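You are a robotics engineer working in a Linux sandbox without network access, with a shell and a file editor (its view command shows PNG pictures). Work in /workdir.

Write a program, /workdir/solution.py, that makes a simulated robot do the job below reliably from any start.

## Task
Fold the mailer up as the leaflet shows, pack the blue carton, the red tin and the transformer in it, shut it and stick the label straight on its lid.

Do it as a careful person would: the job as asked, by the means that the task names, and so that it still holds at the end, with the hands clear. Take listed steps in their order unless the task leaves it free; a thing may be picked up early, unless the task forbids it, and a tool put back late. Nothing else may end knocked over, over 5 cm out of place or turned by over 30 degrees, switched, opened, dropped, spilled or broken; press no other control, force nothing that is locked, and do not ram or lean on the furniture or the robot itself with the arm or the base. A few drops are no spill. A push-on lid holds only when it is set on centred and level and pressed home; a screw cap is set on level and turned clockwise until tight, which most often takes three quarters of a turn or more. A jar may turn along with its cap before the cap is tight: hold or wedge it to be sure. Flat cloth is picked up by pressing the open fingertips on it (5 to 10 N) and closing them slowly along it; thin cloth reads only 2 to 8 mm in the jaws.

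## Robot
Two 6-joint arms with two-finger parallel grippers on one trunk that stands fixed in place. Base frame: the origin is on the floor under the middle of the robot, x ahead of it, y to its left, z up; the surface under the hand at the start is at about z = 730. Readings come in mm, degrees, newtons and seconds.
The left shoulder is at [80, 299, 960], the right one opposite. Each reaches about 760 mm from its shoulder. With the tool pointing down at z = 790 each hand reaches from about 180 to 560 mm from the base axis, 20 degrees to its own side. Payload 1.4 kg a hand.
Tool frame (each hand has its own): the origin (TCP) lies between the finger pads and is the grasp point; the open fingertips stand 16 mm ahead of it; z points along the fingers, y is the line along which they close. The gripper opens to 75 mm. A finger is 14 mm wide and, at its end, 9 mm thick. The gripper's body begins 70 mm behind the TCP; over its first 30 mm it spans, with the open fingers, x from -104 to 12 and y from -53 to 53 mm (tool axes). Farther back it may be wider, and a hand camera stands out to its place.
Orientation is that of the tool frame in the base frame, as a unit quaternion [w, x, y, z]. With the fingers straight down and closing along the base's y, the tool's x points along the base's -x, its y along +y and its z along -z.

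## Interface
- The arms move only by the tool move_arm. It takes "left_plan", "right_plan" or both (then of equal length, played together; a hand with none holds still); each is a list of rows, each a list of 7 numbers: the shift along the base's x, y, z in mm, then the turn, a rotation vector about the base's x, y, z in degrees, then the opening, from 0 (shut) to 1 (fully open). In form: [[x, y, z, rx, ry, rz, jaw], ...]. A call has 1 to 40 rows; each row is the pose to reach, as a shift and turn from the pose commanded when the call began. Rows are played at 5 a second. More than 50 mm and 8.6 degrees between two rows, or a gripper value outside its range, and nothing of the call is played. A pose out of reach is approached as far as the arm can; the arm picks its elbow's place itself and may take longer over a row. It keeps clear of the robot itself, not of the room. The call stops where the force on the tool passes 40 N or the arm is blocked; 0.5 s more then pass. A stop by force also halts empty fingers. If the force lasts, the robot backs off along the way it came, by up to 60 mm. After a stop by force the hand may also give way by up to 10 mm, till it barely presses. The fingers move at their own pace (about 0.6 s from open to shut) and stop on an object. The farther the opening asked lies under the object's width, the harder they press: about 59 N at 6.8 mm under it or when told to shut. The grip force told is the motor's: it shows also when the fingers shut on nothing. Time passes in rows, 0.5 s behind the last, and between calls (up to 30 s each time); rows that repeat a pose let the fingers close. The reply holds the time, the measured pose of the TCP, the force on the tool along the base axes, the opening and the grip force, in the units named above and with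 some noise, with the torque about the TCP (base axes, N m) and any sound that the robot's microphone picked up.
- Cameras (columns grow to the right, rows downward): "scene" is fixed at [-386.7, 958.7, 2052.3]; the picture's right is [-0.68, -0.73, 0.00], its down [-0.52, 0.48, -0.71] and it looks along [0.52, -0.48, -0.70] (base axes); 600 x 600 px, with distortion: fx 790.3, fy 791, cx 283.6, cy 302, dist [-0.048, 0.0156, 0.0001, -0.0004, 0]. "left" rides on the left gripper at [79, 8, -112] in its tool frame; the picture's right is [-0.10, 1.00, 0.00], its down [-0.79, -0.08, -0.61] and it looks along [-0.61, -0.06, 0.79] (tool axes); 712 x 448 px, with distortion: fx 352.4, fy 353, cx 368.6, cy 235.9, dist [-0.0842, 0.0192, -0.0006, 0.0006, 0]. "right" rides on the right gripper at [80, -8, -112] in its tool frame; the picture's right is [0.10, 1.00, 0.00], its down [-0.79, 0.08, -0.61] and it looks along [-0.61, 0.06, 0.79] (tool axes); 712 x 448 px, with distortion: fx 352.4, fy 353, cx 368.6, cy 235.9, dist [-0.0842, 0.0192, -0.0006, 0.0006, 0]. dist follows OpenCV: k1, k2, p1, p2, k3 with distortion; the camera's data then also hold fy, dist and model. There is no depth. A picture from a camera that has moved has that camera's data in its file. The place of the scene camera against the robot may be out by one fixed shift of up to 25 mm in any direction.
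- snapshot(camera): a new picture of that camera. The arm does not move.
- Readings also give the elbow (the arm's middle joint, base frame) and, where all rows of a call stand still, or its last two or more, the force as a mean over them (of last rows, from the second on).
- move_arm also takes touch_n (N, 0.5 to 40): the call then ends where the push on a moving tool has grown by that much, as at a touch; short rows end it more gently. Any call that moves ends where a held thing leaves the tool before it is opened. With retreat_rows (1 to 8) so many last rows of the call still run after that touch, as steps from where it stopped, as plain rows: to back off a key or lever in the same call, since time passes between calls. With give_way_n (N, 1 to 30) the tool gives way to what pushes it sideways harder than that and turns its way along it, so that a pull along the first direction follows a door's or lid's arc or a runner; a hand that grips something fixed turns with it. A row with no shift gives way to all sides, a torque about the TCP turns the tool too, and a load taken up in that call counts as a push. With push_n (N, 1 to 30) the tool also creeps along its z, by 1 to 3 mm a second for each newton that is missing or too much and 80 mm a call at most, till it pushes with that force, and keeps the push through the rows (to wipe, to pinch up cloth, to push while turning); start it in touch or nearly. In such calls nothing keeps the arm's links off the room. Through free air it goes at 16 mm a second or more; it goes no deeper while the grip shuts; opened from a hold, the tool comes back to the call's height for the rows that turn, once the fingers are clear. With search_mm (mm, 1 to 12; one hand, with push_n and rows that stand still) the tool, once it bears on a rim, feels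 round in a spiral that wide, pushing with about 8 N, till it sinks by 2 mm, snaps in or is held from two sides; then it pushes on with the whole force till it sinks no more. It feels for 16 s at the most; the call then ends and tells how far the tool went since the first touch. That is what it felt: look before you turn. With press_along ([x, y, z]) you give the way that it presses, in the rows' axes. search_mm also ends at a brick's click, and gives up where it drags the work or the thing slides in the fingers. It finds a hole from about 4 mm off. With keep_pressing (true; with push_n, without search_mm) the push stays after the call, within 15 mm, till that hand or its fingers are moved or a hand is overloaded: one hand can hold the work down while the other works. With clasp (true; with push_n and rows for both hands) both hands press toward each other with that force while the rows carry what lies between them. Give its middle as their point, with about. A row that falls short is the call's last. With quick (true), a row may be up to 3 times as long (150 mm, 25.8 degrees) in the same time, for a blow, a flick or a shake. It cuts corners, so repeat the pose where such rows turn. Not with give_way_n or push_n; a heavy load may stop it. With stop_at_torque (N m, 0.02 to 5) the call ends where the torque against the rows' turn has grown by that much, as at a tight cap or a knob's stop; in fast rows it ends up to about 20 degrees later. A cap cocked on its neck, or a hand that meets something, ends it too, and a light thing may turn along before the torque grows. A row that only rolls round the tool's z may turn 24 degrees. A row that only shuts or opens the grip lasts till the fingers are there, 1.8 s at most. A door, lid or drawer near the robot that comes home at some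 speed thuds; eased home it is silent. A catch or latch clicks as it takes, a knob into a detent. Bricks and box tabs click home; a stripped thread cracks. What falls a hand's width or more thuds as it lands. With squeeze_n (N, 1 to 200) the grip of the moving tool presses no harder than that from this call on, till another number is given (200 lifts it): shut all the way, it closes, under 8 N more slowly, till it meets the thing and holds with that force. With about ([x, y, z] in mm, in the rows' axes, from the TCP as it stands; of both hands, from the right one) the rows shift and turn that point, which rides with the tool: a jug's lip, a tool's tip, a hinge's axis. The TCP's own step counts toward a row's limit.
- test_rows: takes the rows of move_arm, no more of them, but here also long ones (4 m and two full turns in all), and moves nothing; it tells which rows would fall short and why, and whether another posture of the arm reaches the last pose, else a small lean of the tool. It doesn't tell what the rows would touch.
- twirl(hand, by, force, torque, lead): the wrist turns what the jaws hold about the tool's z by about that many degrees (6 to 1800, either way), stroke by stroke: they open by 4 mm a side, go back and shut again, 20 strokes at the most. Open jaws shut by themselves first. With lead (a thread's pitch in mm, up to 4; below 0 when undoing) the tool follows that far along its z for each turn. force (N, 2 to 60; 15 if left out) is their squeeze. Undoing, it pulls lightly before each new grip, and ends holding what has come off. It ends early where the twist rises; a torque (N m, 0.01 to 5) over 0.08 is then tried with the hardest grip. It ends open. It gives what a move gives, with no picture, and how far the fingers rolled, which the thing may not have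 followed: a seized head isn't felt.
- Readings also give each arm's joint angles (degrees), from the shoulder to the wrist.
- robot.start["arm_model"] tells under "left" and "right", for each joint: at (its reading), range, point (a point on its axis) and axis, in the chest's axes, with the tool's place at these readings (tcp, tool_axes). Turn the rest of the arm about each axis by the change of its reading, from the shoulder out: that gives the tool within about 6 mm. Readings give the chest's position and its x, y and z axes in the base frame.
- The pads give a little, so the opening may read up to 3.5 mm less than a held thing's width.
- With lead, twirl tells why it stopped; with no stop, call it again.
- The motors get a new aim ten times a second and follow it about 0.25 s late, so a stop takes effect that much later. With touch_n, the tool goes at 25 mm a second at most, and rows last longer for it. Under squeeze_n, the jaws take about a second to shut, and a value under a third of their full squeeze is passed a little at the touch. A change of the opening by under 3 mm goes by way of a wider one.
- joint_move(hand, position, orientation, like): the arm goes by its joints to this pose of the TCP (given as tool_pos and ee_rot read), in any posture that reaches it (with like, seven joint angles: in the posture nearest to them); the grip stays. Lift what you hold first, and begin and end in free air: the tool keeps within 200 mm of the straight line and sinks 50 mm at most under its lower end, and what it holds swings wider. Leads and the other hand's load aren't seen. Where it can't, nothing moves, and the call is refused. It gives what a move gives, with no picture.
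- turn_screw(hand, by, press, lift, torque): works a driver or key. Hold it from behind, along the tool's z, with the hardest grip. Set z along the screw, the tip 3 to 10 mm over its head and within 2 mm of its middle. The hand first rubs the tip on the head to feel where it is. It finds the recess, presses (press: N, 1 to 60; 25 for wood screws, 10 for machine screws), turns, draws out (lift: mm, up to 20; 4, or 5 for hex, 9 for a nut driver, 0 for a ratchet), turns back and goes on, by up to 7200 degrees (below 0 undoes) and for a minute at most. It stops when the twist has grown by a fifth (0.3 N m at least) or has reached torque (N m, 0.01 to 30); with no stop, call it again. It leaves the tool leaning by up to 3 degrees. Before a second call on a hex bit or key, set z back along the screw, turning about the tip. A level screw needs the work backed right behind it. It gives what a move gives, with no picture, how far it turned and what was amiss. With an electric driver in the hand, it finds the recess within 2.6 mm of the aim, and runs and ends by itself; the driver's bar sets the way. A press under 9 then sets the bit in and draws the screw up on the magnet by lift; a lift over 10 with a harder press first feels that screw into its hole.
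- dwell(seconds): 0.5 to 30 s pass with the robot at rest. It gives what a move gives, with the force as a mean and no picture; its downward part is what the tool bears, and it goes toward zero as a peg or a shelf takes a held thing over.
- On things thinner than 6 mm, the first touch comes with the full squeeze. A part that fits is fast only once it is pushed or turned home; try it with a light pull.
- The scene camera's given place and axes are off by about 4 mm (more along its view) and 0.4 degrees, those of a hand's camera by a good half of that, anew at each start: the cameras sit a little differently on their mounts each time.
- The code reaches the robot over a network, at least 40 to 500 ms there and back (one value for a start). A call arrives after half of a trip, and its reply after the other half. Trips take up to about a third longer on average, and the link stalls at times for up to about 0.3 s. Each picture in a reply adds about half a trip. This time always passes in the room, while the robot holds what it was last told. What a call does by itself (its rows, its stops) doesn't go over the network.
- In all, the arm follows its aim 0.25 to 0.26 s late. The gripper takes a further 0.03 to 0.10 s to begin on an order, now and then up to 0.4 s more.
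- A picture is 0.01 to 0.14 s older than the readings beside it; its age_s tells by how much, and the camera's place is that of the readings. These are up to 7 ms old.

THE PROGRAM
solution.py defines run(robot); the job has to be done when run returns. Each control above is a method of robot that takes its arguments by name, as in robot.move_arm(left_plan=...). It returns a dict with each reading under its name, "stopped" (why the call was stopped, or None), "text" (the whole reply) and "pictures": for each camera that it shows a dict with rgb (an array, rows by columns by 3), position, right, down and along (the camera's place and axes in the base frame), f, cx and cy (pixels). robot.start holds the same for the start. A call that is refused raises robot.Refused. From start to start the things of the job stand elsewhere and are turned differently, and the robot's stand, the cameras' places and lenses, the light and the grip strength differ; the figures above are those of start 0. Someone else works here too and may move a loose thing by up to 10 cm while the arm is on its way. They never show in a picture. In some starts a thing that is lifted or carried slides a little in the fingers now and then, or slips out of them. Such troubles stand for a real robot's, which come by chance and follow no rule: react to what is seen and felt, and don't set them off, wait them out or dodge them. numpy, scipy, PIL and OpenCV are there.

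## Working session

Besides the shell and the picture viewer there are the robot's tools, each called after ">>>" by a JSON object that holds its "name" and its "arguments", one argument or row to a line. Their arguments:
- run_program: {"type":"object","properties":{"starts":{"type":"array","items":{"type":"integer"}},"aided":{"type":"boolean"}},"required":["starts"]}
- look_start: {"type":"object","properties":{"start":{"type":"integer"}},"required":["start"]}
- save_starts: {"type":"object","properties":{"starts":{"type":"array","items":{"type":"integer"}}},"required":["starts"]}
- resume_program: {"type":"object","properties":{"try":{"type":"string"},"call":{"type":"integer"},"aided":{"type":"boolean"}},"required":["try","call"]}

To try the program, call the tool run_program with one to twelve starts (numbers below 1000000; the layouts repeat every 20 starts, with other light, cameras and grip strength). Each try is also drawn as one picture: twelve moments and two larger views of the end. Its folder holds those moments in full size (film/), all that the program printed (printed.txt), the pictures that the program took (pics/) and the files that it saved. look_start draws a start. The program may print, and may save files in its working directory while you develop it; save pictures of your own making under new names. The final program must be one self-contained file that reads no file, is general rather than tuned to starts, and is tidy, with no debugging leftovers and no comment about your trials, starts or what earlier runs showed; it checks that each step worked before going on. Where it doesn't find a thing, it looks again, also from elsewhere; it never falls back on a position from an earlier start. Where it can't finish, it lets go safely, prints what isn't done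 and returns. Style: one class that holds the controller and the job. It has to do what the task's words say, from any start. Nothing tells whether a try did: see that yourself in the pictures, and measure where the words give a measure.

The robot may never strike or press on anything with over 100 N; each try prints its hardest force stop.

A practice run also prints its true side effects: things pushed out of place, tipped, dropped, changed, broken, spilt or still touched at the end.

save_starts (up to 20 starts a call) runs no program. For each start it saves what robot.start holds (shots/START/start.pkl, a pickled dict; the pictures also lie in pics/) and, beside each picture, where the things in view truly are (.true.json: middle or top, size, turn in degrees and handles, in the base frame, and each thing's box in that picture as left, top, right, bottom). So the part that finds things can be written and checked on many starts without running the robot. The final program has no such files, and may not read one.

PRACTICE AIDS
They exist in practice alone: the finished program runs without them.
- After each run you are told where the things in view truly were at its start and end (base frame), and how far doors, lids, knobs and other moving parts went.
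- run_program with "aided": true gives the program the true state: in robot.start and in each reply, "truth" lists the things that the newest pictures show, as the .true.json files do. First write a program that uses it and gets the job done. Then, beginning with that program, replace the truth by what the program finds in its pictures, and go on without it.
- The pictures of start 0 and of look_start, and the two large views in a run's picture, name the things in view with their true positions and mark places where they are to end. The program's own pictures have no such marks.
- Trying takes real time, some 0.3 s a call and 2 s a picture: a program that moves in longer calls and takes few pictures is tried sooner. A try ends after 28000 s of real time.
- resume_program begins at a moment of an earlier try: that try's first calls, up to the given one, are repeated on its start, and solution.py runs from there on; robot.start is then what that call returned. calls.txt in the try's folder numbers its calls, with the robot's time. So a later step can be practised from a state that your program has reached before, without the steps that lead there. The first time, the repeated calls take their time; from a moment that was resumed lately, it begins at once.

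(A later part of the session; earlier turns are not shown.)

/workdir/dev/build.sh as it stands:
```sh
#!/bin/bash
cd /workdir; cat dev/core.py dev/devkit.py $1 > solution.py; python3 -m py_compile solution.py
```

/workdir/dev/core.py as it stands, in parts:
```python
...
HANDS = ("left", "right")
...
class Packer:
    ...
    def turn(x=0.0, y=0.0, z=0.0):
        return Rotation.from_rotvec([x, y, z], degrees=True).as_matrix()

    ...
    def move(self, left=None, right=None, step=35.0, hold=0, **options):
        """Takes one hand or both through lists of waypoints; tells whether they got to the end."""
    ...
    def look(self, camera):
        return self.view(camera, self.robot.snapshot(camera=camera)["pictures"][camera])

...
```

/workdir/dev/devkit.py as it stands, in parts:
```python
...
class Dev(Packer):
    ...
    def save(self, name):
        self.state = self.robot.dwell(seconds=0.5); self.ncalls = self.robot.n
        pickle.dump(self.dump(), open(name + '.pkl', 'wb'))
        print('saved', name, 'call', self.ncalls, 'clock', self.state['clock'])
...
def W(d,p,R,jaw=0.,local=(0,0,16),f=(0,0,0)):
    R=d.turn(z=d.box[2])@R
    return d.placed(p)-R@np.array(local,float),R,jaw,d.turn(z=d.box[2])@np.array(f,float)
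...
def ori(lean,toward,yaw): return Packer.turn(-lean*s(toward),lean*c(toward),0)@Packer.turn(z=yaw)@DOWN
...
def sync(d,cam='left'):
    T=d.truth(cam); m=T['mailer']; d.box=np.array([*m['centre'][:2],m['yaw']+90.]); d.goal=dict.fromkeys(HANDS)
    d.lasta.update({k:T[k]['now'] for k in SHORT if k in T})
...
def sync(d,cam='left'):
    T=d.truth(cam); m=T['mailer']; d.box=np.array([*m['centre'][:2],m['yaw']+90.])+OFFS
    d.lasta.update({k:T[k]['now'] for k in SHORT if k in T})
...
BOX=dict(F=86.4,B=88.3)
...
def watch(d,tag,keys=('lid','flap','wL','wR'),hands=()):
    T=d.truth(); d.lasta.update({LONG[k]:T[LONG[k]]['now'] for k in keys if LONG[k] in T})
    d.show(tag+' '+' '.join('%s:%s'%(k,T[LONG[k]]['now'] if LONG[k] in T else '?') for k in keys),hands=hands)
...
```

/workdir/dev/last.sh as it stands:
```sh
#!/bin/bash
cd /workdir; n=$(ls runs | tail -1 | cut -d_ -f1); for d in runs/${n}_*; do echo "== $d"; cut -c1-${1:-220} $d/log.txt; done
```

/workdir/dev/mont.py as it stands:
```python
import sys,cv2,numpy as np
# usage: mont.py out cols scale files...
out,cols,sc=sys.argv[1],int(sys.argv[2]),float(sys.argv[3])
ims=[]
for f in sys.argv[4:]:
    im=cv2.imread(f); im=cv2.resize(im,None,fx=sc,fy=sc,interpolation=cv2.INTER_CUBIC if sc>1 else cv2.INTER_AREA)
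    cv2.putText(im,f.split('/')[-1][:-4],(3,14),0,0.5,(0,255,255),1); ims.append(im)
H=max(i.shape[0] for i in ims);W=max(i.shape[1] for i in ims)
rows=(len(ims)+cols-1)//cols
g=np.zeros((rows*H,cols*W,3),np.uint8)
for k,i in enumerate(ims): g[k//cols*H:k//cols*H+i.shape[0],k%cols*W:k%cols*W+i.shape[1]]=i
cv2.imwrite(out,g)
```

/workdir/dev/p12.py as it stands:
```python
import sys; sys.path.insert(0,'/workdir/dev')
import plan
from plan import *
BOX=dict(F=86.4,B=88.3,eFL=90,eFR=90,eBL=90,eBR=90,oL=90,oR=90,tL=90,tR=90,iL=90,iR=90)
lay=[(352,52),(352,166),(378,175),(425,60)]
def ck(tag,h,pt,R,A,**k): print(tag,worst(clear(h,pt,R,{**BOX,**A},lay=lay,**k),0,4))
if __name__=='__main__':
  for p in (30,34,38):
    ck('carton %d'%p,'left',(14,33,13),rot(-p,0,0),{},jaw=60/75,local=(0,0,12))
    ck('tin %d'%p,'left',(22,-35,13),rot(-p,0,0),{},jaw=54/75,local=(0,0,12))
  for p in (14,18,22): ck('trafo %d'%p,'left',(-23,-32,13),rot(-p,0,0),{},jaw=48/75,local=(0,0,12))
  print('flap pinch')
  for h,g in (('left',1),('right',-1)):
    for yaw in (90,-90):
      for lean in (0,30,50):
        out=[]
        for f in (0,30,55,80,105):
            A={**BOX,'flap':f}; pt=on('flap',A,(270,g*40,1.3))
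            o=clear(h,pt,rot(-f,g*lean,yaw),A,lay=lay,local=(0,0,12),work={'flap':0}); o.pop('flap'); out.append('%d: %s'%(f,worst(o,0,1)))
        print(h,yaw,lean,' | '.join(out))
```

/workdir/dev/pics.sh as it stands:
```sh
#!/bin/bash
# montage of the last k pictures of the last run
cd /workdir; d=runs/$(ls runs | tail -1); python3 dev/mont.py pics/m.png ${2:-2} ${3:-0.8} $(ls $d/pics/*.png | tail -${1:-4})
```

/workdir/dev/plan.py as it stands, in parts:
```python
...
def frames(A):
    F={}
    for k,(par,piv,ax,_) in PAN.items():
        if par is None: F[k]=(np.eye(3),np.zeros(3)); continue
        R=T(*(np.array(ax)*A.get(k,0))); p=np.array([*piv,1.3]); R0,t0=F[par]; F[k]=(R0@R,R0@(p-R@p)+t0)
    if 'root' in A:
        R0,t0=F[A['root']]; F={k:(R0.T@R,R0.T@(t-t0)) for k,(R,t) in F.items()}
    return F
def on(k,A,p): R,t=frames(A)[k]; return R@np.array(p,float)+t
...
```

```bash
cd /workdir; cat dev/plan.py; echo -----; cat dev/p14.py; echo ----; cat dev/e15.py; echo ----; cat dev/e20.py; dev/last.sh 200 | tail -45
```

```text
"""vectorised clearance planner. everything in the mailer frame (z above the board)."""
import numpy as np,cv2
from scipy.spatial.transform import Rotation as Ro
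np.set_printoptions(precision=1,suppress=True,linewidth=170)
def T(x=0.,y=0.,z=0.): return Ro.from_rotvec([x,y,z],degrees=True).as_matrix()
DOWN=np.diag([-1.,1,-1]); c=lambda a:np.cos(np.radians(a)); s=lambda a:np.sin(np.radians(a))
U=lambda v:v/np.linalg.norm(v,axis=-1,keepdims=True)
LAY=[(316,52),(322,166),(378,175),(425,60)]
def ori(lean,toward,yaw):
    """top of the tool leans by `lean` toward compass direction `toward` (0=+x, 90=+y); yaw about own axis"""
    return T(-lean*s(toward),lean*c(toward),0)@T(z=yaw)@DOWN
def tool_spheres(jaw):
    S=[];L=[]
    for sg in(-1,1):
        y=sg*37.5*jaw
        for z,x0,th in((12.2,-7,7.5),(5,-13,8),(-3,-21,10),(-13,-31,13),(-25,-43,16),(-38,-55,19),(-52,-85,23)):
            r=th/2
            for x in np.linspace(x0+r,7-r,int((7-x0)/th)+1): S.append((x,y+sg*r,z,r)); L.append(('tip' if z>0 else 'fin')+'-+'[sg>0])
    for x in np.linspace(-91,-1,6):
        for y in np.linspace(-40,40,5): S.append((x,y,-80,15)); L.append('body')
    for x in(-99,7):
        for y in(-48,48):
            for z in(-75,-95): S.append((x,y,z,6)); L.append('body')
    for z in(-110,-130,-151,-171): S.append((-44,0,z,33)); L.append('wrist')
    S+= [(88,0,-127,19),(60,0,-115,8),(35,0,-105,8),(10,0,-100,10)]; L+=['cam']*4
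    return np.array(S),L
def arm(hand,M,pos,R,jaw):
    """pos (N,3) TCP in the mailer frame, R (N,3,3). returns spheres (N,K,4), labels, joint margin (N), joints"""
    base=np.array([60-M[0],(300 if hand=='left' else -300)-M[1],219.])
    W=pos+R@np.array([-44,0,-166.]); t=R[:,:,2]
    r=W-base; r[:,2]=0; r=U(r); n=np.cross([0,0,1.],r); Z=np.array([0,0,1.])
    l=U(t-np.sum(t*n,1,keepdims=True)*n); u=np.cross(l,n)
    j6=90+np.degrees(np.arcsin(np.clip(np.sum(t*n,1),-1,1)))
    J5=W-74*l; Sh=base+20*r; d=J5-Sh; a=np.sum(d*r,1); b=d[:,2]; D=np.hypot(a,b)
    ce=(D**2-264**2-252.2**2)/(2*264*252.2); el=np.arccos(np.clip(ce,-1,1))
    j2=np.arctan2(a,b)-np.arctan2(252.2*np.sin(el),264+252.2*np.cos(el))
    E=Sh+264*(np.sin(j2)[:,None]*r+np.cos(j2)[:,None]*Z)
    j5=(np.degrees(np.arctan2(np.sum(l*r,1),l[:,2])-j2-el)-13.76+180)%360-180
    j7=np.degrees(np.arctan2(np.sum(np.cross(-R[:,:,0],u)*t,1),np.sum(-R[:,:,0]*u,1)))
    j4=np.degrees(el)+13.76
    marg=np.min([88-abs(j5),88-abs(j6-90),118-abs(j7),j4-35,175-j4],0)
    S,L=tool_spheres(jaw); out=[np.concatenate([pos[:,None]+np.einsum('nij,kj->nki',R,S[:,:3]),np.broadcast_to(S[None,:,3:],(len(pos),len(S),1))],2)]; L=list(L)
    def add(a,b,rad,k,name):
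        w=np.linspace(0,1,k)[None,:,None]; P=a[:,None]*(1-w)+b[:,None]*w
        out.append(np.concatenate([P,np.full(P.shape[:2]+(1,),rad)],2)); L.extend([name]*k)
    add(W+45*u,W+80*u,31,3,'motor'); add(W+60*u,J5+10*u,28,3,'link4'); add(J5-12*n,J5+12*n,34,2,'j5'); add(J5,E,30,8,'fore')
    return np.concatenate(out,1),np.array(L),marg,np.stack([np.degrees(j2),j4,j5,j6,j7],1)
def boxd(S,lo,hi):
    q=np.maximum(np.array(lo)-S[...,:3],S[...,:3]-np.array(hi))
    return np.linalg.norm(np.maximum(q,0),axis=-1)+np.minimum(q.max(-1),0)-S[...,3]
def rect(x0,x1,y0,y1): return [(x0,y0),(x1,y0),(x1,y1),(x0,y1)]
PAN={'floor':(None,None,None,rect(-59,59,-93,93)),'F':('floor',(-59,0),(0,1,0),rect(-117.5,-59,-90,90)),'B':('floor',(59,0),(0,-1,0),rect(59,117.5,-90,90)),
 'lid':('B',(117.5,0),(0,-1,0),rect(117.5,232,-82,82)),'flap':('lid',(232,0),(0,-1,0),[(232,-78),(270,-78),(284,-62),(284,62),(270,78),(232,78)])}
for k,g in(('L',1),('R',-1)):
    m=lambda P,sx=1:[(sx*x,g*y) for x,y in P]; ear=[(62,90),(115.5,90),(113.5,120),(99.5,146),(62,146)]
    PAN['eF'+k]=('F',(0,90*g),(g,0,0),m(ear,-1)); PAN['eB'+k]=('B',(0,90*g),(g,0,0),m(ear))
    PAN['w'+k]=('lid',(0,82*g),(g,0,0),m([(119,82),(226,82),(208,132),(168,132),(137,113),(122,94)]))
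    PAN['o'+k]=('floor',(0,93*g),(g,0,0),m(rect(-60.5,60.5,93,151.5))); PAN['t'+k]=('o'+k,(0,151.5*g),(g,0,0),m(rect(-57,57,151.5,158.5))); PAN['i'+k]=('t'+k,(0,158.5*g),(g,0,0),m(rect(-55,55,158.5,216)))
def frames(A):
    F={}
    for k,(par,piv,ax,_) in PAN.items():
        if par is None: F[k]=(np.eye(3),np.zeros(3)); continue
        R=T(*(np.array(ax)*A.get(k,0))); p=np.array([*piv,1.3]); R0,t0=F[par]; F[k]=(R0@R,R0@(p-R@p)+t0)
    if 'root' in A:
        R0,t0=F[A['root']]; F={k:(R0.T@R,R0.T@(t-t0)) for k,(R,t) in F.items()}
    return F
def on(k,A,p): R,t=frames(A)[k]; return R@np.array(p,float)+t
def paneld(S,k,fr,side=None):
    R,t=fr[k]; P=(S[...,:3]-t)@R; V=np.array(PAN[k][3],float); E=np.roll(V,-1,0)-V
    N=U(E[:,::-1]*[1,-1]); N*=np.sign(np.sum((V-V.mean(0))*N,1))[:,None]
    d=(P[...,:2]@N.T-np.sum(V*N,1)).max(-1); z=abs(P[...,2]-1.3)-1.3
    if side is not None: z=np.where((side!=0)&(z<25),side*(P[...,2]-1.3)-1.3,z)
    return np.hypot(np.maximum(d,0),np.maximum(z,0))+np.minimum(np.maximum(d,z),0)-S[...,3]
SHIFT=np.zeros(2)
def clear(hand,pt,R,A,jaw=0.,local=(0,0,16),work=(),lay=LAY,other=None,goods=False):
    """dict of clearances (N,) for orientations R with tool point `local` at pt. work: panels the fingers may touch"""
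    R=np.asarray(R).reshape(-1,3,3); pos=np.array(pt,float)-R@np.array(local,float); fr=frames(A); out={}
    def put(k,v): out[k]=np.minimum(out.get(k,999),v)
    for i,M in enumerate(lay):
        M=M+SHIFT; S,L,m,J=arm(hand,M,pos,R,jaw); put('joint',m*1.5); S0=S; SR=S+[*SHIFT,0,0]
        tip=np.char.startswith(L,'tip'); fin=np.char.startswith(L,'fin')
        sel=np.ones(len(L),bool) if i==0 else np.isin(L,['motor','link4','j5','fore'])
        put('shelf',boxd(S,[-500,-900,49],[165-M[0],900,134]).min(1)+5)
        put('feeder',np.minimum(boxd(SR[:,sel],[146,-335,0],[266,-215,75]),boxd(SR[:,sel],[123,-310,73],[213,-240,77])).min(1))
        put('bench',np.minimum(boxd(SR[:,sel],[-500,378,-50],[325,900,138]),boxd(SR[:,sel],[-400,490,0],[300,900,450])).min(1)-4)
        put('leaflet',((300-SR[:,sel,0])*c(35)+(S[:,sel,2]+11)*s(35)-S[:,sel,3]).min(1))
        put('board',(S[...,2]-S[...,3])[:,~tip&~fin].min(1)); put('boardf',(S[...,2]-S[...,3])[:,fin].min(1)+8)
        if goods and i==0: put('goods',np.minimum(boxd(SR,[-5,232,0],[320,400,23]),boxd(SR,[95,160,0],[320,400,23])).min(1)+2)
        for k in PAN:
            if i==0:
                mine=(tip|fin)&(np.char.endswith(L,'-+'[int(local[1]>0)]) if jaw>.2 else True)
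                d=paneld(S,k,fr,mine*work[k] if k in work else None)
                d=d+np.where(tip,14 if k in work or abs(fr[k][0][2,2])>.999 else 6,np.where(fin,7,0))
            else: d=paneld(S[:,sel],k,fr)
            put(k,d.min(1))
        if other is not None:
            oh,op,oR,oj=other; B=arm(oh,M,np.array([op],float)-oR@[0,0,16.],oR[None],oj)[0][0]
            d2=(S[...,:3]**2).sum(-1)[...,None]+(B[:,:3]**2).sum(-1)-2*S[...,:3]@B[:,:3].T
            put('arm',(np.sqrt(np.maximum(d2,0))-S[...,3:]-B[:,3]).min((1,2))-10)
    return out
def worst(o,i=0,n=3): return ' '.join('%s %.0f'%(k,v) for v,k in sorted((v[i],k) for k,v in o.items())[:n])
def search(hand,path,leans=range(0,66,10),towards=range(0,360,20),yaws=range(-140,141,20),top=6,keep=None,**kw):
    G=[(a,b,y) for a in leans for b in (towards if a else [0]) for y in yaws]
    if keep: G=[g for g in G if keep(ori(*g))]
    R=np.array([ori(*g) for g in G]); tot={}
    for st in path:
        k2=dict(kw); k2.update(st[2] if len(st)>2 else {})
        for k,v in clear(hand,st[0],R,st[1],**k2).items(): tot[k]=np.minimum(tot.get(k,999),v)
    sc=np.min(list(tot.values()),0)
    for i in np.argsort(-sc)[:top]: print('  ',G[i],worst(tot,i))
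if __name__=='__main__':
    import sys; sys.path.insert(0,'/workdir/dev')
    from geo import Packer,Fake,Q
    p=Packer(Fake(9))
    for h,g in(('left',(40,100,-30)),('right',(30,250,60))):
        R=ori(*g); pos=np.array([10,20,30.])
        print(arm(h,(324,65),pos[None],R[None],0)[3],np.degrees(Q(p,h,pos+[324,65,741],R)))

from scipy.spatial.transform import Slerp
def mixR(keys,a):
    xs=sorted(keys); return Slerp(xs,Ro.from_matrix([ori(*keys[x]) for x in xs]))(np.clip(a,xs[0],xs[-1])).as_matrix()
def dp(hand,steps,leans=range(0,81,10),towards=range(0,360,15),yaws=range(-135,136,15),cap=18,turn=.25,keep=None,**kw):
    """steps: [(tag,pt,A,opts)]; best orientation sequence"""
    G=[(a,b,y) for a in leans for b in (towards if a else [0]) for y in yaws]
    if keep: G=[g for g in G if keep(g)]
    R=np.array([ori(*g) for g in G]); Q=Ro.from_matrix(R).as_quat(); cand=[]
    for st in steps:
        k2=dict(kw); k2.update(st[3] if len(st)>3 else {})
        o=clear(hand,st[1],R,st[2],**k2); sc=np.min(list(o.values()),0); i=np.argsort(-sc)[:400]
        cand.append((i,np.maximum(cap-sc[i],0)**2/8,o))
    cost=cand[0][1]; back=[]
    for (i0,_,_),(i1,c1,_) in zip(cand,cand[1:]):
        ang=np.degrees(2*np.arccos(np.clip(abs(Q[i0]@Q[i1].T),0,1))); tot=cost[:,None]+turn*ang+.004*ang**2
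        back.append(tot.argmin(0)); cost=tot.min(0)+c1
    j=[cost.argmin()]
    for b in back[::-1]: j.append(b[j[-1]])
    for st,(i,_,o),k in zip(steps,cand,j[::-1]): print('  ',st[0],G[i[k]],worst(o,i[k]))
def earpt(e,A,psi,r=42,ss=22,n=8):
    g=1 if e[2]=='L' else -1; sx=-1 if e[1]=='F' else 1
    return on(e,{**A,e:psi},(sx*(59+ss),g*(90+r),-n))
def rollpose(g,o,phi,fwd=16,x0=0,u=None,gap=0):
    """pose of the rolling hand: returns point, R, jaw, local, angles"""
    k='L' if g>0 else 'R'; A={'o'+k:o,'t'+k:phi/2,'i'+k:phi/2}; tot=o+phi
    u=np.interp(tot,[90,135,240,270],[57,47,45,38]) if u is None else u
    lam=np.interp(tot,[0,45,115,165,200,240,270],[2,15,30,35,17,5,0])
    R=T(y=-fwd)@T(x=-g*lam)@DOWN
    tip=on('i'+k,A,(x0,g*(158.5+u),-4.5))
    w=np.interp(tot,[110,150],[0,1])*np.clip(((94.3+gap-g*tip[1])-3.75*c(lam)+np.interp(tot,[150,175],[12,0]))/c(lam),0,75)
    return tip,R,w/75,(0,-g*(w/2+3.75),12),A
ROLL=[(3,2),(8,5),(16,10),(28,18),(42,26),(56,35),(70,45),(78,55),(84,65),(88,75),(90,90),(90,110),(90,130),(90,150),(90,165),(90,180)]
def earpose(e,A,psi,r=46,ss=15):
    g=1 if e[2]=='L' else -1; back=e[1]=='B'; sx=1 if back else -1
    pitch=np.interp(psi,[30,80,150],[8,0,-20 if g>0 else -14]) if back else np.interp(psi,[30,90],[-10,-4])
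    R=T(y=pitch)@(ori(26,90,np.interp(psi,[40,130],[88,70])) if g>0 else ori(51,270,90))
    w=np.interp(psi,[55,90],[30,0])
    return earpt(e,A,psi,r=np.interp(psi,[30,90],[r,r-3]),ss=ss,n=4.5),R,w/75,(5 if g>0 else -4,-sx*(w/2+3.75),14)
def rots(P):
    """(N,3) rows of pitch (about y, + = top toward +x), lean (about x, + = top toward +y), yaw"""
    P=np.atleast_2d(P); return Ro.from_euler('YXZ',P*[1,-1,1],degrees=True).as_matrix()@DOWN
def rot(*p): return rots(p)[0]
def cem(hand,keys,x0,steps,sd=15,n=90,it=14,cap=20,smooth=.01,lay=(LAY[0],LAY[1],LAY[2],LAY[3]),free=None,show=True,**kw):
    """keys: parameter values of the keyframes; steps: (u,pt,A,opts); returns keyframe (pitch,lean,yaw) rows"""
    rng=np.random.default_rng(0); mu=np.array(x0,float); sg=np.full(mu.shape,float(sd))*(1 if free is None else np.array(free)); best=(1e9,mu)
    def ev(X):
        cost=smooth*(np.diff(X,axis=1)**2).sum((1,2))/10; outs=[]
        for u,pt,A,*o in steps:
            wt=np.array([np.interp(u,keys,e) for e in np.eye(len(keys))]); k2=dict(kw,**(o[0] if o else {}))
            R=rots(np.einsum('k,nkj->nj',wt,X)); R=k2.pop('pre',np.eye(3))@R; out=clear(hand,pt,R,A,lay=lay,**k2); outs.append(out)
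            cost=cost+sum(np.maximum(cap-v,0)**3 for v in out.values())/100
        return cost,outs
    for _ in range(it):
        X=mu+sg*rng.standard_normal((n,*mu.shape)); X[0]=best[1]; X[1]=mu; cost,_=ev(X); o=np.argsort(cost); el=X[o[:n//7]]
        best=(cost[o[0]],X[o[0]]); sg=.5*sg+.5*np.sqrt(((el-mu)**2).mean(0)); mu=el.mean(0)
    X=np.round(best[1]); cost,outs=ev(X[None]); print('cost %.0f'%cost[0],{k:tuple(int(v) for v in x) for k,x in zip(keys,X)})
    if show:
        seen={}
        for st,o in zip(steps,outs):
            for k,v in o.items(): seen.setdefault(st[0],{})[k]=np.minimum(seen.get(st[0],{}).get(k,999),v)
        print('  '+' | '.join('%s: %s'%(u,worst(o,0,2)) for u,o in seen.items()))
    return X
EARS={'eBR':{-8:(20,-60,68),40:(2,-60,60),90:(-19,-50,82),150:(-24,-48,90)},'eFR':{-8:(-16,-48,86),40:(-18,-52,90),90:(-3,-52,80),150:(5,-52,76)},
      'eBL':{-8:(12,21,84),40:(15,27,86),90:(-10,32,82),150:(-30,35,70)},'eFL':{-8:(-17,32,76),40:(-20,33,82),90:(-10,35,86),150:(1,36,87)}}
def key(K,u): return rot(*[np.interp(u,list(K),[v[j] for v in K.values()]) for j in range(3)])
def earpose(e,A,psi,r=46,ss=0):
    sx=1 if e[1]=='B' else -1; w=np.interp(psi,[25,85,100,115],[{'eBR':70,'eBL':50}.get(e,34),10,10,0])
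    return earpt(e,A,psi,r=r,ss=ss+np.interp(psi,[0,70,100,150],[12,20,21,19]),n=4.5),key(EARS[e],psi),w/75,(0,-sx*(w/2+3.75),14)
def rollpose(g,a,x0=-6,gap=0):
    """a: 0..90 = the chain's rise, 90..270 = the roll"""
    k='L' if g>0 else 'R'; o=min(a,90); phi=a-o; A={'o'+k:o,'t'+k:phi/2,'i'+k:phi/2}
    u=np.interp(a,[22,55,90,240,270],[57,38,40,42,40]); n=np.interp(a,[22,55],[1.5,-4.5])
    lam=np.interp(a,[8,28,90,180,225,255,270],[2,35,30,30,17,5,0])
    R=rot(-np.interp(a,[0,120],[16,23]),g*lam,0)
    tip=on('i'+k,A,(x0,g*(158.5+u),n))
    w=np.interp(a,[110,150],[0,1])*np.clip(((94.3+gap-g*tip[1])-3.75*c(lam)+np.interp(a,[150,200],[12,0]))/c(lam),0,75)
    edge=np.interp(a,[22,55],[1,0])
    return tip,R,w/75,(7*edge,-g*(w/2+3.75+3.75*edge),12+4*edge),A
def rollpose(g,o,phi,x0=-6,gap=0):
    k='L' if g>0 else 'R'; t=min(90,phi*.75); A={'o'+k:o,'t'+k:t,'i'+k:phi-t}; a=o+phi
    lam=np.interp(a,[60,130,180,225,255,270],[42,32,30,17,5,0])
    R=rot(-np.interp(a,[0,120],[16,23]),g*lam,0)
    tip=on('i'+k,A,(x0,g*(158.5+np.interp(a,[130,240,270],[38,42,40])),-4.5))
    w=np.interp(a,[125,160],[0,1])*np.clip(((94.3+gap-g*tip[1])-3.75*c(lam)+np.interp(a,[150,200],[12,0]))/c(lam),0,75)
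    return tip,R,w/75,(0,-g*(w/2+3.75),12),A
def rollpose(g,o,phi,x0=-9,gap=0,pitch=22):
    k='L' if g>0 else 'R'; t=min(90,phi*.75); A={'o'+k:o,'t'+k:t,'i'+k:phi-t}; a=o+phi
    lam=np.interp(a,[60,130,180,225,255,270],[42,32,30,17,5,0])
    R=rot(-np.interp(a,[70,170],[8,pitch]),g*lam,0)
    tip=on('i'+k,A,(x0,g*(158.5+np.interp(a,[130,240,270],[38,42,40])),-4.5))
    w=np.interp(a,[125,160],[0,1])*np.clip(((94.3+gap-g*tip[1])-3.75*c(lam)+np.interp(a,[150,200],[12,0]))/c(lam),0,75)
    return tip,R,w/75,(0,-g*(w/2+3.75),12),A
def rollpose(g,o,phi,x0=-9,gap=0,pitch=22,lean=30):
    k='L' if g>0 else 'R'; t=min(90,phi*.75); A={'o'+k:o,'t'+k:t,'i'+k:phi-t}; a=o+phi
    lam=np.interp(a,[60,130,180,225,255,270],[lean,30,30,17,5,0])
    R=rot(-np.interp(a,[70,170],[14,pitch]),g*lam,0)
    tip=on('i'+k,A,(x0,g*(158.5+np.interp(a,[36,100,240,270],[48,38,42,40])),-4.5))
    w=np.interp(a,[125,160],[0,1])*np.clip(((94.3+gap-g*tip[1])-3.75*c(lam)+np.interp(a,[150,200],[12,0]))/c(lam),0,75)
    return tip,R,w/75,(0,-g*(w/2+3.75),12),A
-----
from p12 import *
def line(tag,h,steps,drop=(),**k):
    out=[]
    for name,pt,R,A,*o in steps:
        kk=dict(k,**(o[0] if o else {})); r=clear(h,pt,R,{**BOX,**A},lay=lay,**kk)
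        for d in drop: r.pop(d,None)
        out.append('%s: %s'%(name,worst(r,0,2)))
    print(tag,' | '.join(out))
for yaw in (90,-90):
  for lean in (10,20,30):
    st=[]
    for th,f in ((35,57),(52,57),(52,106),(69,106),(88,95)):
        A={'wL':90,'wR':90,'flap':f,'lid':th}; B={**BOX,**A}
        a=on('lid',B,(117.5+70,0,-1));b=on('flap',B,(232+32,0,-1)); v=a-b; p=max(-10,np.degrees(np.arctan2(v[2],v[0])))
        st.append(((th,f,round(p),round(np.linalg.norm(v))),(a+b)/2,T(y=-p)@ori(lean,90,yaw),A,dict(jaw=np.linalg.norm(v)/75)))
    line('L %d %d'%(yaw,lean),'left',st,drop=['lid','flap','F'])
----
def main(robot):
    d = Dev(robot,'/workdir/runs/012_start9/cal.pkl')
    h='right'
    hold(d,'left',(95,70),ori(40,70,-95)); d.look('left'); d.show('held',hands=['left'])
    y=25; R=d.turn(y=-4)@ori(28,270,90); L=(7,37.5,16); H=7
    P=lambda x,z,f=0,fz=0:W(d,[x,y,z],R,1,L,(f,0,fz))
    mv(d,h,[P(-110,100),P(-121,40)]); z0=board(d,h,(-121,y),R,1,L); d.show('z0 %.1f'%z0,hands=[h])
    K={25:R,60:ori(42,235,80)}
    A=lambda b:{'root':'B','B':b,'F':b/4}
    def Q(b,k=1,sink=0):
        return W(d,on('F',A(b),(-117.5+sink,y,0))+[1,0,z0-2],mixR(K,b),1,L,(k*np.interp(b,[20,45,65],[H,5,2]),0,0))
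    mv(d,h,[P(-121,z0-1),P(-116,z0-1,H),P(-116,z0-1,H)]+[Q(b) for b in (2,5,10,16)],step=10); d.show('first',hands=[h])
    mv(d,h,[Q(8),P(-119,4),P(-123,2),P(-123,z0-2.5)],hold=1); d.show('down',hands=[h])
    mv(d,h,[P(-121,z0-1),P(-116,z0-1,H),Q(2)],step=10)
    for part in ((5,10,16,24),(32,40,48),(56,64),(70,76,82)):
        mv(d,h,[Q(b,1,max(0,b-62)) for b in part]); d.show('b %d'%part[-1],hands=HANDS)
        if ang(d,'B')<part[-1]/3: d.look('scene'); return
    d.state=d.robot.dwell(seconds=5); d.show('held',hands=HANDS); d.look('scene');d.look(h)
    mv(d,h,[Q(b,.3,20) for b in (70,60,50)]); d.show('back',hands=HANDS)
    d.look(h); d.look('scene')
----
def main(robot):
    d = Dev(robot,'/workdir/runs/038_start9/s57.pkl')
    walls(d); resync(d); sync(d); print(d.box,AA(d))
    hold_floor(d,'left')
    for e in ('eBR','eFR'): fold_ear(d,'right',e,155)
    shift(d); resync(d); print(d.box); sync(d,'right'); print(d.box,AA(d)); hold_floor(d,'left')
    crease_side(d,'right'); roll1(d,'right'); pinch_B(d); roll15(d,'right'); roll2(d,'right')
    E=lambda *a,**k:earE(d,*a,**k)
    mv(d,'left',[E(88,88,.15),E(87,87,.3),E(87,87,.4),E(87,87,.4,70)]); d.show('released'); resync(d); sync(d,'right'); print(d.box,AA(d))
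    if ang(d,'oR')<85 or ang(d,'tR')<73: return
    hold_floor(d,'right')
    for e in ('eBL','eFL'): fold_ear(d,'left',e,155)
    crease_side(d,'left'); roll1(d,'left'); roll15(d,'left'); unhold(d,'right'); roll2(d,'left')
    mv(d,'left',[d.park_pose('left')]); mv(d,'right',[d.park_pose('right')]); resync(d); d.look('scene'); d.save('box')
== runs/079_start9
blue carton w54.4 #176 M(348,53,742) y4 t0 lid=-0.5 l err[ 0.2 -0.1 -1.4] F[-0.4  0.2  1.6]
down #177  l err[ 0.5 -0.5 -1.5] F[-0.6 -0.7  1.1]
up #178 M(347,54,742) y4 t0 
red tin w48.9 #180  l err[ 0.6 -1.7 -1. ] F[ 0.8  0.7 -0.4]
down #181  l err[ 0.9 -1.2  0.6] F[-2.5  1.4  0.3]
up #182 M(344,49,742) y6 t0 lid=-1.5
transformer w33.6 #184  l err[ 0.1 -0.5 -0.2] F[0.3 0.3 0.3]
down #185  l err[ 1.7 -2.2  0. ] F[-1.1  1.5 -0.2]
up #186 
[('blue carton', [364.0, 95.0, 755.0], 0), ('red tin', [371.0, 20.0, 754.0], 0), ('transformer', [323.0, 23.0, 755.0], 0)]
[349.6  48.3   6. ]
pinched w2.1 lid:1.7 flap:0.2 wL:-1.2 wR:0.6 #193  r err[ 1.3 -0.2 -0.8] F[0.1 0.3 2.1]
72 lid:-1.2 flap:74.1 wL:-1.2 wR:0.6 #194 M(344,49,742) y7 t0  r err[ 1.4 -0.5  3. ] F[-1.7 -3.6  0.3]
opened lid:5.1 flap:68.0 wL:-1.2 wR:0.6 #195  r err[0.5 2.9 7. ] F[ 0.7 -0.5  5.1]
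108 lid:3.7 flap:70.6 wL:-1.2 wR:0.6 #196  r err[ -9.2   2.1 -13.4] F[-1.2 -0.8  6.5]
firm lid:7.4 flap:107.1 wL:? wR:0.6 #197  r err[ -9.4   3.  -12.7] F[-0.9 -1.2  7.7]
released lid:-0.2 flap:49.8 wL:-1.2 wR:0.6 #199  r err[0.2 1.9 2.2] F[-0.6  0.2 -3.1]
pinched 1.6 1.8 lid:1.7 flap:? wL:0.2 wR:-0.5 #204  l err[-0.7  0.9 -2. ] F[-0.1  1.2  2.5] r err[ 0.9 -1.3 -0.2] F[-3.9 -1.4 -0.8]
84 lid:1.8 flap:48.7 wL:83.8 wR:80.9 #205 M(343,49,743) y6 t0  l err[-0.9  0.9 -1.8] F[-3.8  4.5  4.3] r err[ 1.7 -0.1  0.1] F[-2.5 -6.  -0.1]
released lid:? flap:50.0 wL:44.0 wR:42.5 #206 M(345,49,742) y7 t0 
beside lid:1.6 flap:50.0 wL:44.0 wR:43.2 #207  l err[-0.5 -0.3  0.2] F[2.6 0.9 0.4] r err[ 2.7 -0.8 -1.3] F[ 2.1  0.5 -0.2]
in lid:0.8 flap:50.0 wL:94.6 wR:115.2 #208 M(346,46,742) y5 t0  l err[-2.1  0.9 -1. ] F[-1.2  3.4  0. ] r err[-0.5 -2.5 -2.1] F[-1.7 -3.3 -0.4]
lid 16 lid:12.4 flap:50.0 wL:95.5 wR:116.7 #209 M(346,45,743) y5 t0  l err[-3.6  1.9 -2.4] F[4.3 4.7 1.1] r err[ 2.5 -4.4 -2.8] F[ 3.6 -2.  -1.2]
lid 32 lid:24.7 flap:50.0 wL:95.9 wR:118.3 #210 M(347,44,742) y4 t0  l err[-4.6  2.2 -3.9] F[2.4 4.1 2.6] r err[ 2.3 -5.3 -2.2] F[ 1.5 -0.2 -0.8]
lid 58 lid:48.5 flap:? wL:96.6 wR:123.0 #212 M(351,39,742) y3 t0  l err[-6.5  5.8 -5.7] F[1.3 3.9 3.7] r err[ 2.4 -4.5 -2.7] F[ 1.8 -0.3  1.5]
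Traceback (most recent call last):
  File "solution.py", line 530, in run
    try: main(robot)
  File "solution.py", line 1173, in main
    crease_flap(d); sync(d,'left'); fold_wings(d); d.look('scene'); d.look('left'); d.save('wings')
  File "solution.py", line 1169, in fold_wings
    both(lambda g:[P(g,58,90,0,10),P(g,58,90,0,70)]); d.state=d.robot.dwell(seconds=2); watch(d,'free')
  File "solution.py", line 1153, in <lambda>
    both=lambda fn,**k:d.move(left=fn(1),right=fn(-1),**k)
  File "solution.py", line 166, in move
    raise self.Failed(f"the {h} hand cannot reach {np.round(pos)}")
<run_path>.Packer.Failed: the left hand cannot reach [319. 154. 836.]

real 109 s
```

View /workdir/start0/pics/000_scene.png

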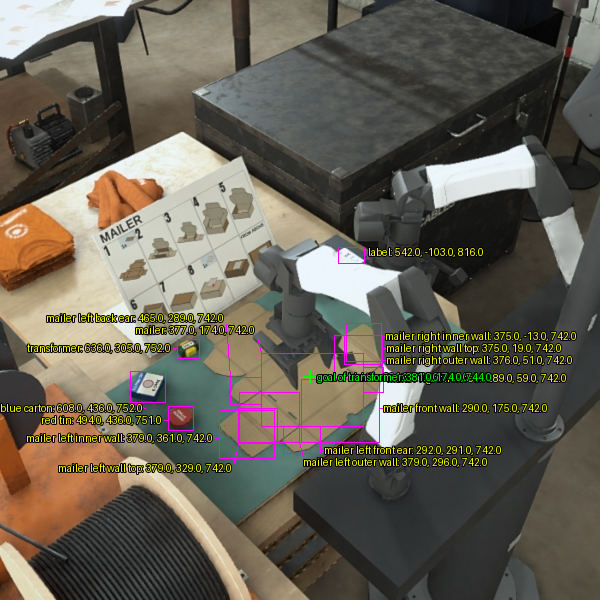

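```bash
cd /workdir; ls runs/079_start9/*.pkl; cat dev/p12.py | head -20
cat >> dev/devkit.py <<'EOF'
def raise_lid(d,top=60):
    LEAN={1:45,-1:50}; both=lambda fn,**k:d.move(left=fn(1),right=fn(-1),**k)
    def P(g,th,w,f=0,out=0,gap=36,pitch=None):
        k='wL' if g>0 else 'wR'; A={**BOX,'lid':th,k:w}; R=d.turn(y=-(th*.6 if pitch is None else pitch))@ori(LEAN[g],90*g,-90*g)
        push=frames(A)[k][0][:,2]*f+frames(A)['lid'][0][:,2]*2.5*min(1,th/20)*(f>0)
        return W(d,on(k,A,(117.5+84,g*(82+33),0))+[0,g*out,out*.3],R,gap/75,(-6,-g*gap/2,16),push)
    both(lambda g:[P(g,0,35,out=45),P(g,0,35,out=8)],hold=1); watch(d,'beside',hands=HANDS)
    both(lambda g:[P(g,0,w,f) for w,f in((45,1),(60,2),(75,3),(90,4),(98,4))],step=12,hold=1); watch(d,'in',hands=HANDS)
    for part in ((8,16,24,32),(41,50,top)):
        both(lambda g:[P(g,th,98,4) for th in part],step=12,hold=1); watch(d,'lid %d'%part[-1],hands=HANDS)
    both(lambda g:[P(g,top,90,0,10,40),P(g,top,90,0,30,40,30),P(g,top,90,0,80,40,15)]); d.state=d.robot.dwell(seconds=2); watch(d,'free')
EOF
cat > dev/e24.py <<'EOF'
def main(robot):
    d = Dev(robot,'/workdir/runs/079_start9/s206.pkl'); sync(d,'scene'); print(d.box)
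    raise_lid(d); d.look('scene'); d.look('left'); d.look('right'); d.save('lid'); watch(d,'end')
EOF
dev/build.sh dev/e24.py
```

```text
runs/079_start9/s176.pkl
runs/079_start9/s177.pkl
runs/079_start9/s178.pkl
runs/079_start9/s180.pkl
runs/079_start9/s181.pkl
runs/079_start9/s182.pkl
runs/079_start9/s184.pkl
runs/079_start9/s185.pkl
runs/079_start9/s186.pkl
runs/079_start9/s193.pkl
runs/079_start9/s194.pkl
runs/079_start9/s195.pkl
runs/079_start9/s196.pkl
runs/079_start9/s197.pkl
runs/079_start9/s199.pkl
runs/079_start9/s204.pkl
runs/079_start9/s205.pkl
runs/079_start9/s206.pkl
runs/079_start9/s207.pkl
runs/079_start9/s208.pkl
runs/079_start9/s209.pkl
runs/079_start9/s210.pkl
runs/079_start9/s212.pkl
import sys; sys.path.insert(0,'/workdir/dev')
import plan
from plan import *
BOX=dict(F=86.4,B=88.3,eFL=90,eFR=90,eBL=90,eBR=90,oL=90,oR=90,tL=90,tR=90,iL=90,iR=90)
lay=[(352,52),(352,166),(378,175),(425,60)]
def ck(tag,h,pt,R,A,**k): print(tag,worst(clear(h,pt,R,{**BOX,**A},lay=lay,**k),0,4))
if __name__=='__main__':
  for p in (30,34,38):
    ck('carton %d'%p,'left',(14,33,13),rot(-p,0,0),{},jaw=60/75,local=(0,0,12))
    ck('tin %d'%p,'left',(22,-35,13),rot(-p,0,0),{},jaw=54/75,local=(0,0,12))
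  for p in (14,18,22): ck('trafo %d'%p,'left',(-23,-32,13),rot(-p,0,0),{},jaw=48/75,local=(0,0,12))
  print('flap pinch')
  for h,g in (('left',1),('right',-1)):
    for yaw in (90,-90):
      for lean in (0,30,50):
        out=[]
        for f in (0,30,55,80,105):
            A={**BOX,'flap':f}; pt=on('flap',A,(270,g*40,1.3))
            o=clear(h,pt,rot(-f,g*lean,yaw),A,lay=lay,local=(0,0,12),work={'flap':0}); o.pop('flap'); out.append('%d: %s'%(f,worst(o,0,1)))
        print(h,yaw,lean,' | '.join(out))
```

>>> {"name": "resume_program", "arguments": {
  "try": "079_start9",
  "call": 206,
  "aided": true
}}

```text
start 9: the program ran to its end; ended at 492 s after 11 calls; force stops 0; side effects: none; picture: runs/080_start9/film.png
truly, at the start (base frame, mm): mailer middle [324.0, 65.0, 742.0], turned -90.0 degrees; blue carton middle [545.0, 303.0, 752.0], turned 91.0 degrees; mailer inside top [328.0, 65.0, 744.0], turned -90.0 degrees; red tin middle [370.0, 329.0, 751.0], turned -144.0 degrees; transformer middle [545.0, 369.0, 752.0], turned 177.0 degrees; label middle [492.0, -210.0, 816.0], turned -90.0 degrees; mailer right front ear middle [237.0, -51.0, 742.0], turned to -0.0 degrees (shut 90.0, open 0.0); mailer right outer wall middle [324.0, -58.0, 742.0], turned to 0.0 degrees (shut 90.0, open 0.0); mailer right wall top middle [324.0, -90.0, 742.0], turned to -0.0 degrees (shut 90.0, open 0.0); mailer right inner wall middle [324.0, -122.0, 742.0], turned to -0.0 degrees (shut 90.0, open 0.0); mailer left inner wall middle [324.0, 252.0, 742.0], turned to -0.0 degrees (shut 90.0, open 0.0); mailer front wall middle [236.0, 65.0, 742.0], turned to 0.0 degrees (shut 90.0, open 0.0); mailer left wall top middle [324.0, 220.0,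 742.0], turned to -0.0 degrees (shut 90.0, open 0.0); mailer right back ear middle [411.0, -51.0, 742.0], turned to 0.0 degrees (shut 90.0, open 0.0); mailer left outer wall middle [324.0, 187.0, 742.0], turned to 0.0 degrees (shut 90.0, open 0.0); packing board middle [394.0, 65.0, 735.0], turned -90.0 degrees
truly, at the end (base frame, mm): mailer middle [343.0, 48.0, 742.0], turned -85.0 degrees; blue carton middle [363.0, 93.0, 755.0], turned 94.0 degrees; red tin middle [369.0, 19.0, 754.0], turned -148.0 degrees; label middle [492.0, -210.0, 816.0], turned -90.0 degrees; mailer right lid wing middle [369.0, -42.0, 848.0], turned to 63.9 degrees (shut 90.0, open 0.0); mailer left lid wing middle [352.0, 137.0, 847.0], turned to 71.7 degrees (shut 90.0, open 0.0); mailer right wall top middle [351.0, -42.0, 801.0], turned to 87.4 degrees (shut 90.0, open 0.0); mailer left wall top middle [335.0, 137.0, 801.0], turned to 79.9 degrees (shut 90.0, open 0.0); mailer right outer wall middle [351.0, -46.0, 772.0], turned to 89.5 degrees (shut 90.0, open 0.0); mailer left outer wall middle [334.0, 141.0, 772.0], turned to 89.6 degrees (shut 90.0, open 0.0); mailer right inner wall middle [351.0, -38.0, 772.0], turned to 91.9 degrees (shut 90.0, open 0.0); mailer right front ear middle [317.0, -45.0, 772.0], turned to 89.5 degrees (shut 90.0, open 0.0); mailer left inner wall middle [335.0, 134.0, 773.0], turned to 99.3 degrees (shut 90.0, open 0.0); mailer left front ear middle [300.0, 134.0, 772.0], turned to 89.5 degrees (shut 90.0, open 0.0); mailer lid middle [379.0, 51.0, 854.0], turned to 20.5 degrees (shut 90.0, open 0.0); mailer tuck flap middle [333.0, 47.0, 914.0], turned to 51.4 degrees (shut 90.0, open 0.0)
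truly, parts that move: mailer right front ear turns from 90 (shut) to 0 (open) degrees: -0 at the start, -0 to 89.5 on the way, 89.5 at the end; mailer right outer wall turns from 90 (shut) to 0 (open) degrees: 0 at the start, 0 to 89.5 on the way, 89.5 at the end; mailer right wall top turns from 90 (shut) to 0 (open) degrees: -0 at the start, -0 to 87.7 on the way, 87.4 at the end; mailer right inner wall turns from 90 (shut) to 0 (open) degrees: -0 at the start, -0 to 91.9 on the way, 91.9 at the end; mailer left inner wall turns from 90 (shut) to 0 (open) degrees: -0 at the start, -0 to 100 on the way, 99.3 at the end; mailer front wall turns from 90 (shut) to 0 (open) degrees: 0 at the start, 0 to 86.4 on the way, 86.4 at the end; mailer left wall top turns from 90 (shut) to 0 (open) degrees: -0 at the start, -0 to 79.9 on the way, 79.9 at the end; mailer right back ear turns from 90 (shut) to 0 (open) degrees: 0 at the start, 0 to 89.5 on the way, 89.5 at the end
```

```bash
cd /workdir; dev/last.sh 200; dev/pics.sh 3 3 0.8
```

```text
== runs/080_start9
[348.6  47.3   5. ]
beside lid:1.4 flap:54.9 wL:45.4 wR:43.0 #208 M(343,48,742) y5 t0  l err[-0.7 -0.1 -1.1] F[-0.4 -0.3  1.2] r err[ 2.2 -1.1 -2.7] F[ 1.4 -1.2  1.1]
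in lid:1.0 flap:52.8 wL:100.3 wR:105.0 #209  l err[-0.7  2.6 -1.4] F[-2.5  2.4 -1.1] r err[-1.1 -2.8 -1.7] F[ 2.2 -2.2  0.4]
lid 32 lid:22.1 flap:49.3 wL:104.6 wR:109.4 #210  l err[-2.3  4.8 -3.8] F[3.9 1.9 0.7] r err[-0.3 -6.3 -5.6] F[ 2.5 -1.6  2.8]
lid 60 lid:? flap:? wL:113.6 wR:114.7 #211  l err[-2.9  9.4 -9.4] F[-8.1  6.7 10.1] r err[-0.8 -8.3 -8.7] F[ 1.9 -0.6  2.8]
free lid:? flap:? wL:71.7 wR:63.9 #213 
saved lid call 217 clock 491.6
end lid:20.5 flap:51.4 wL:71.7 wR:63.9 #217 
real 24 s
```

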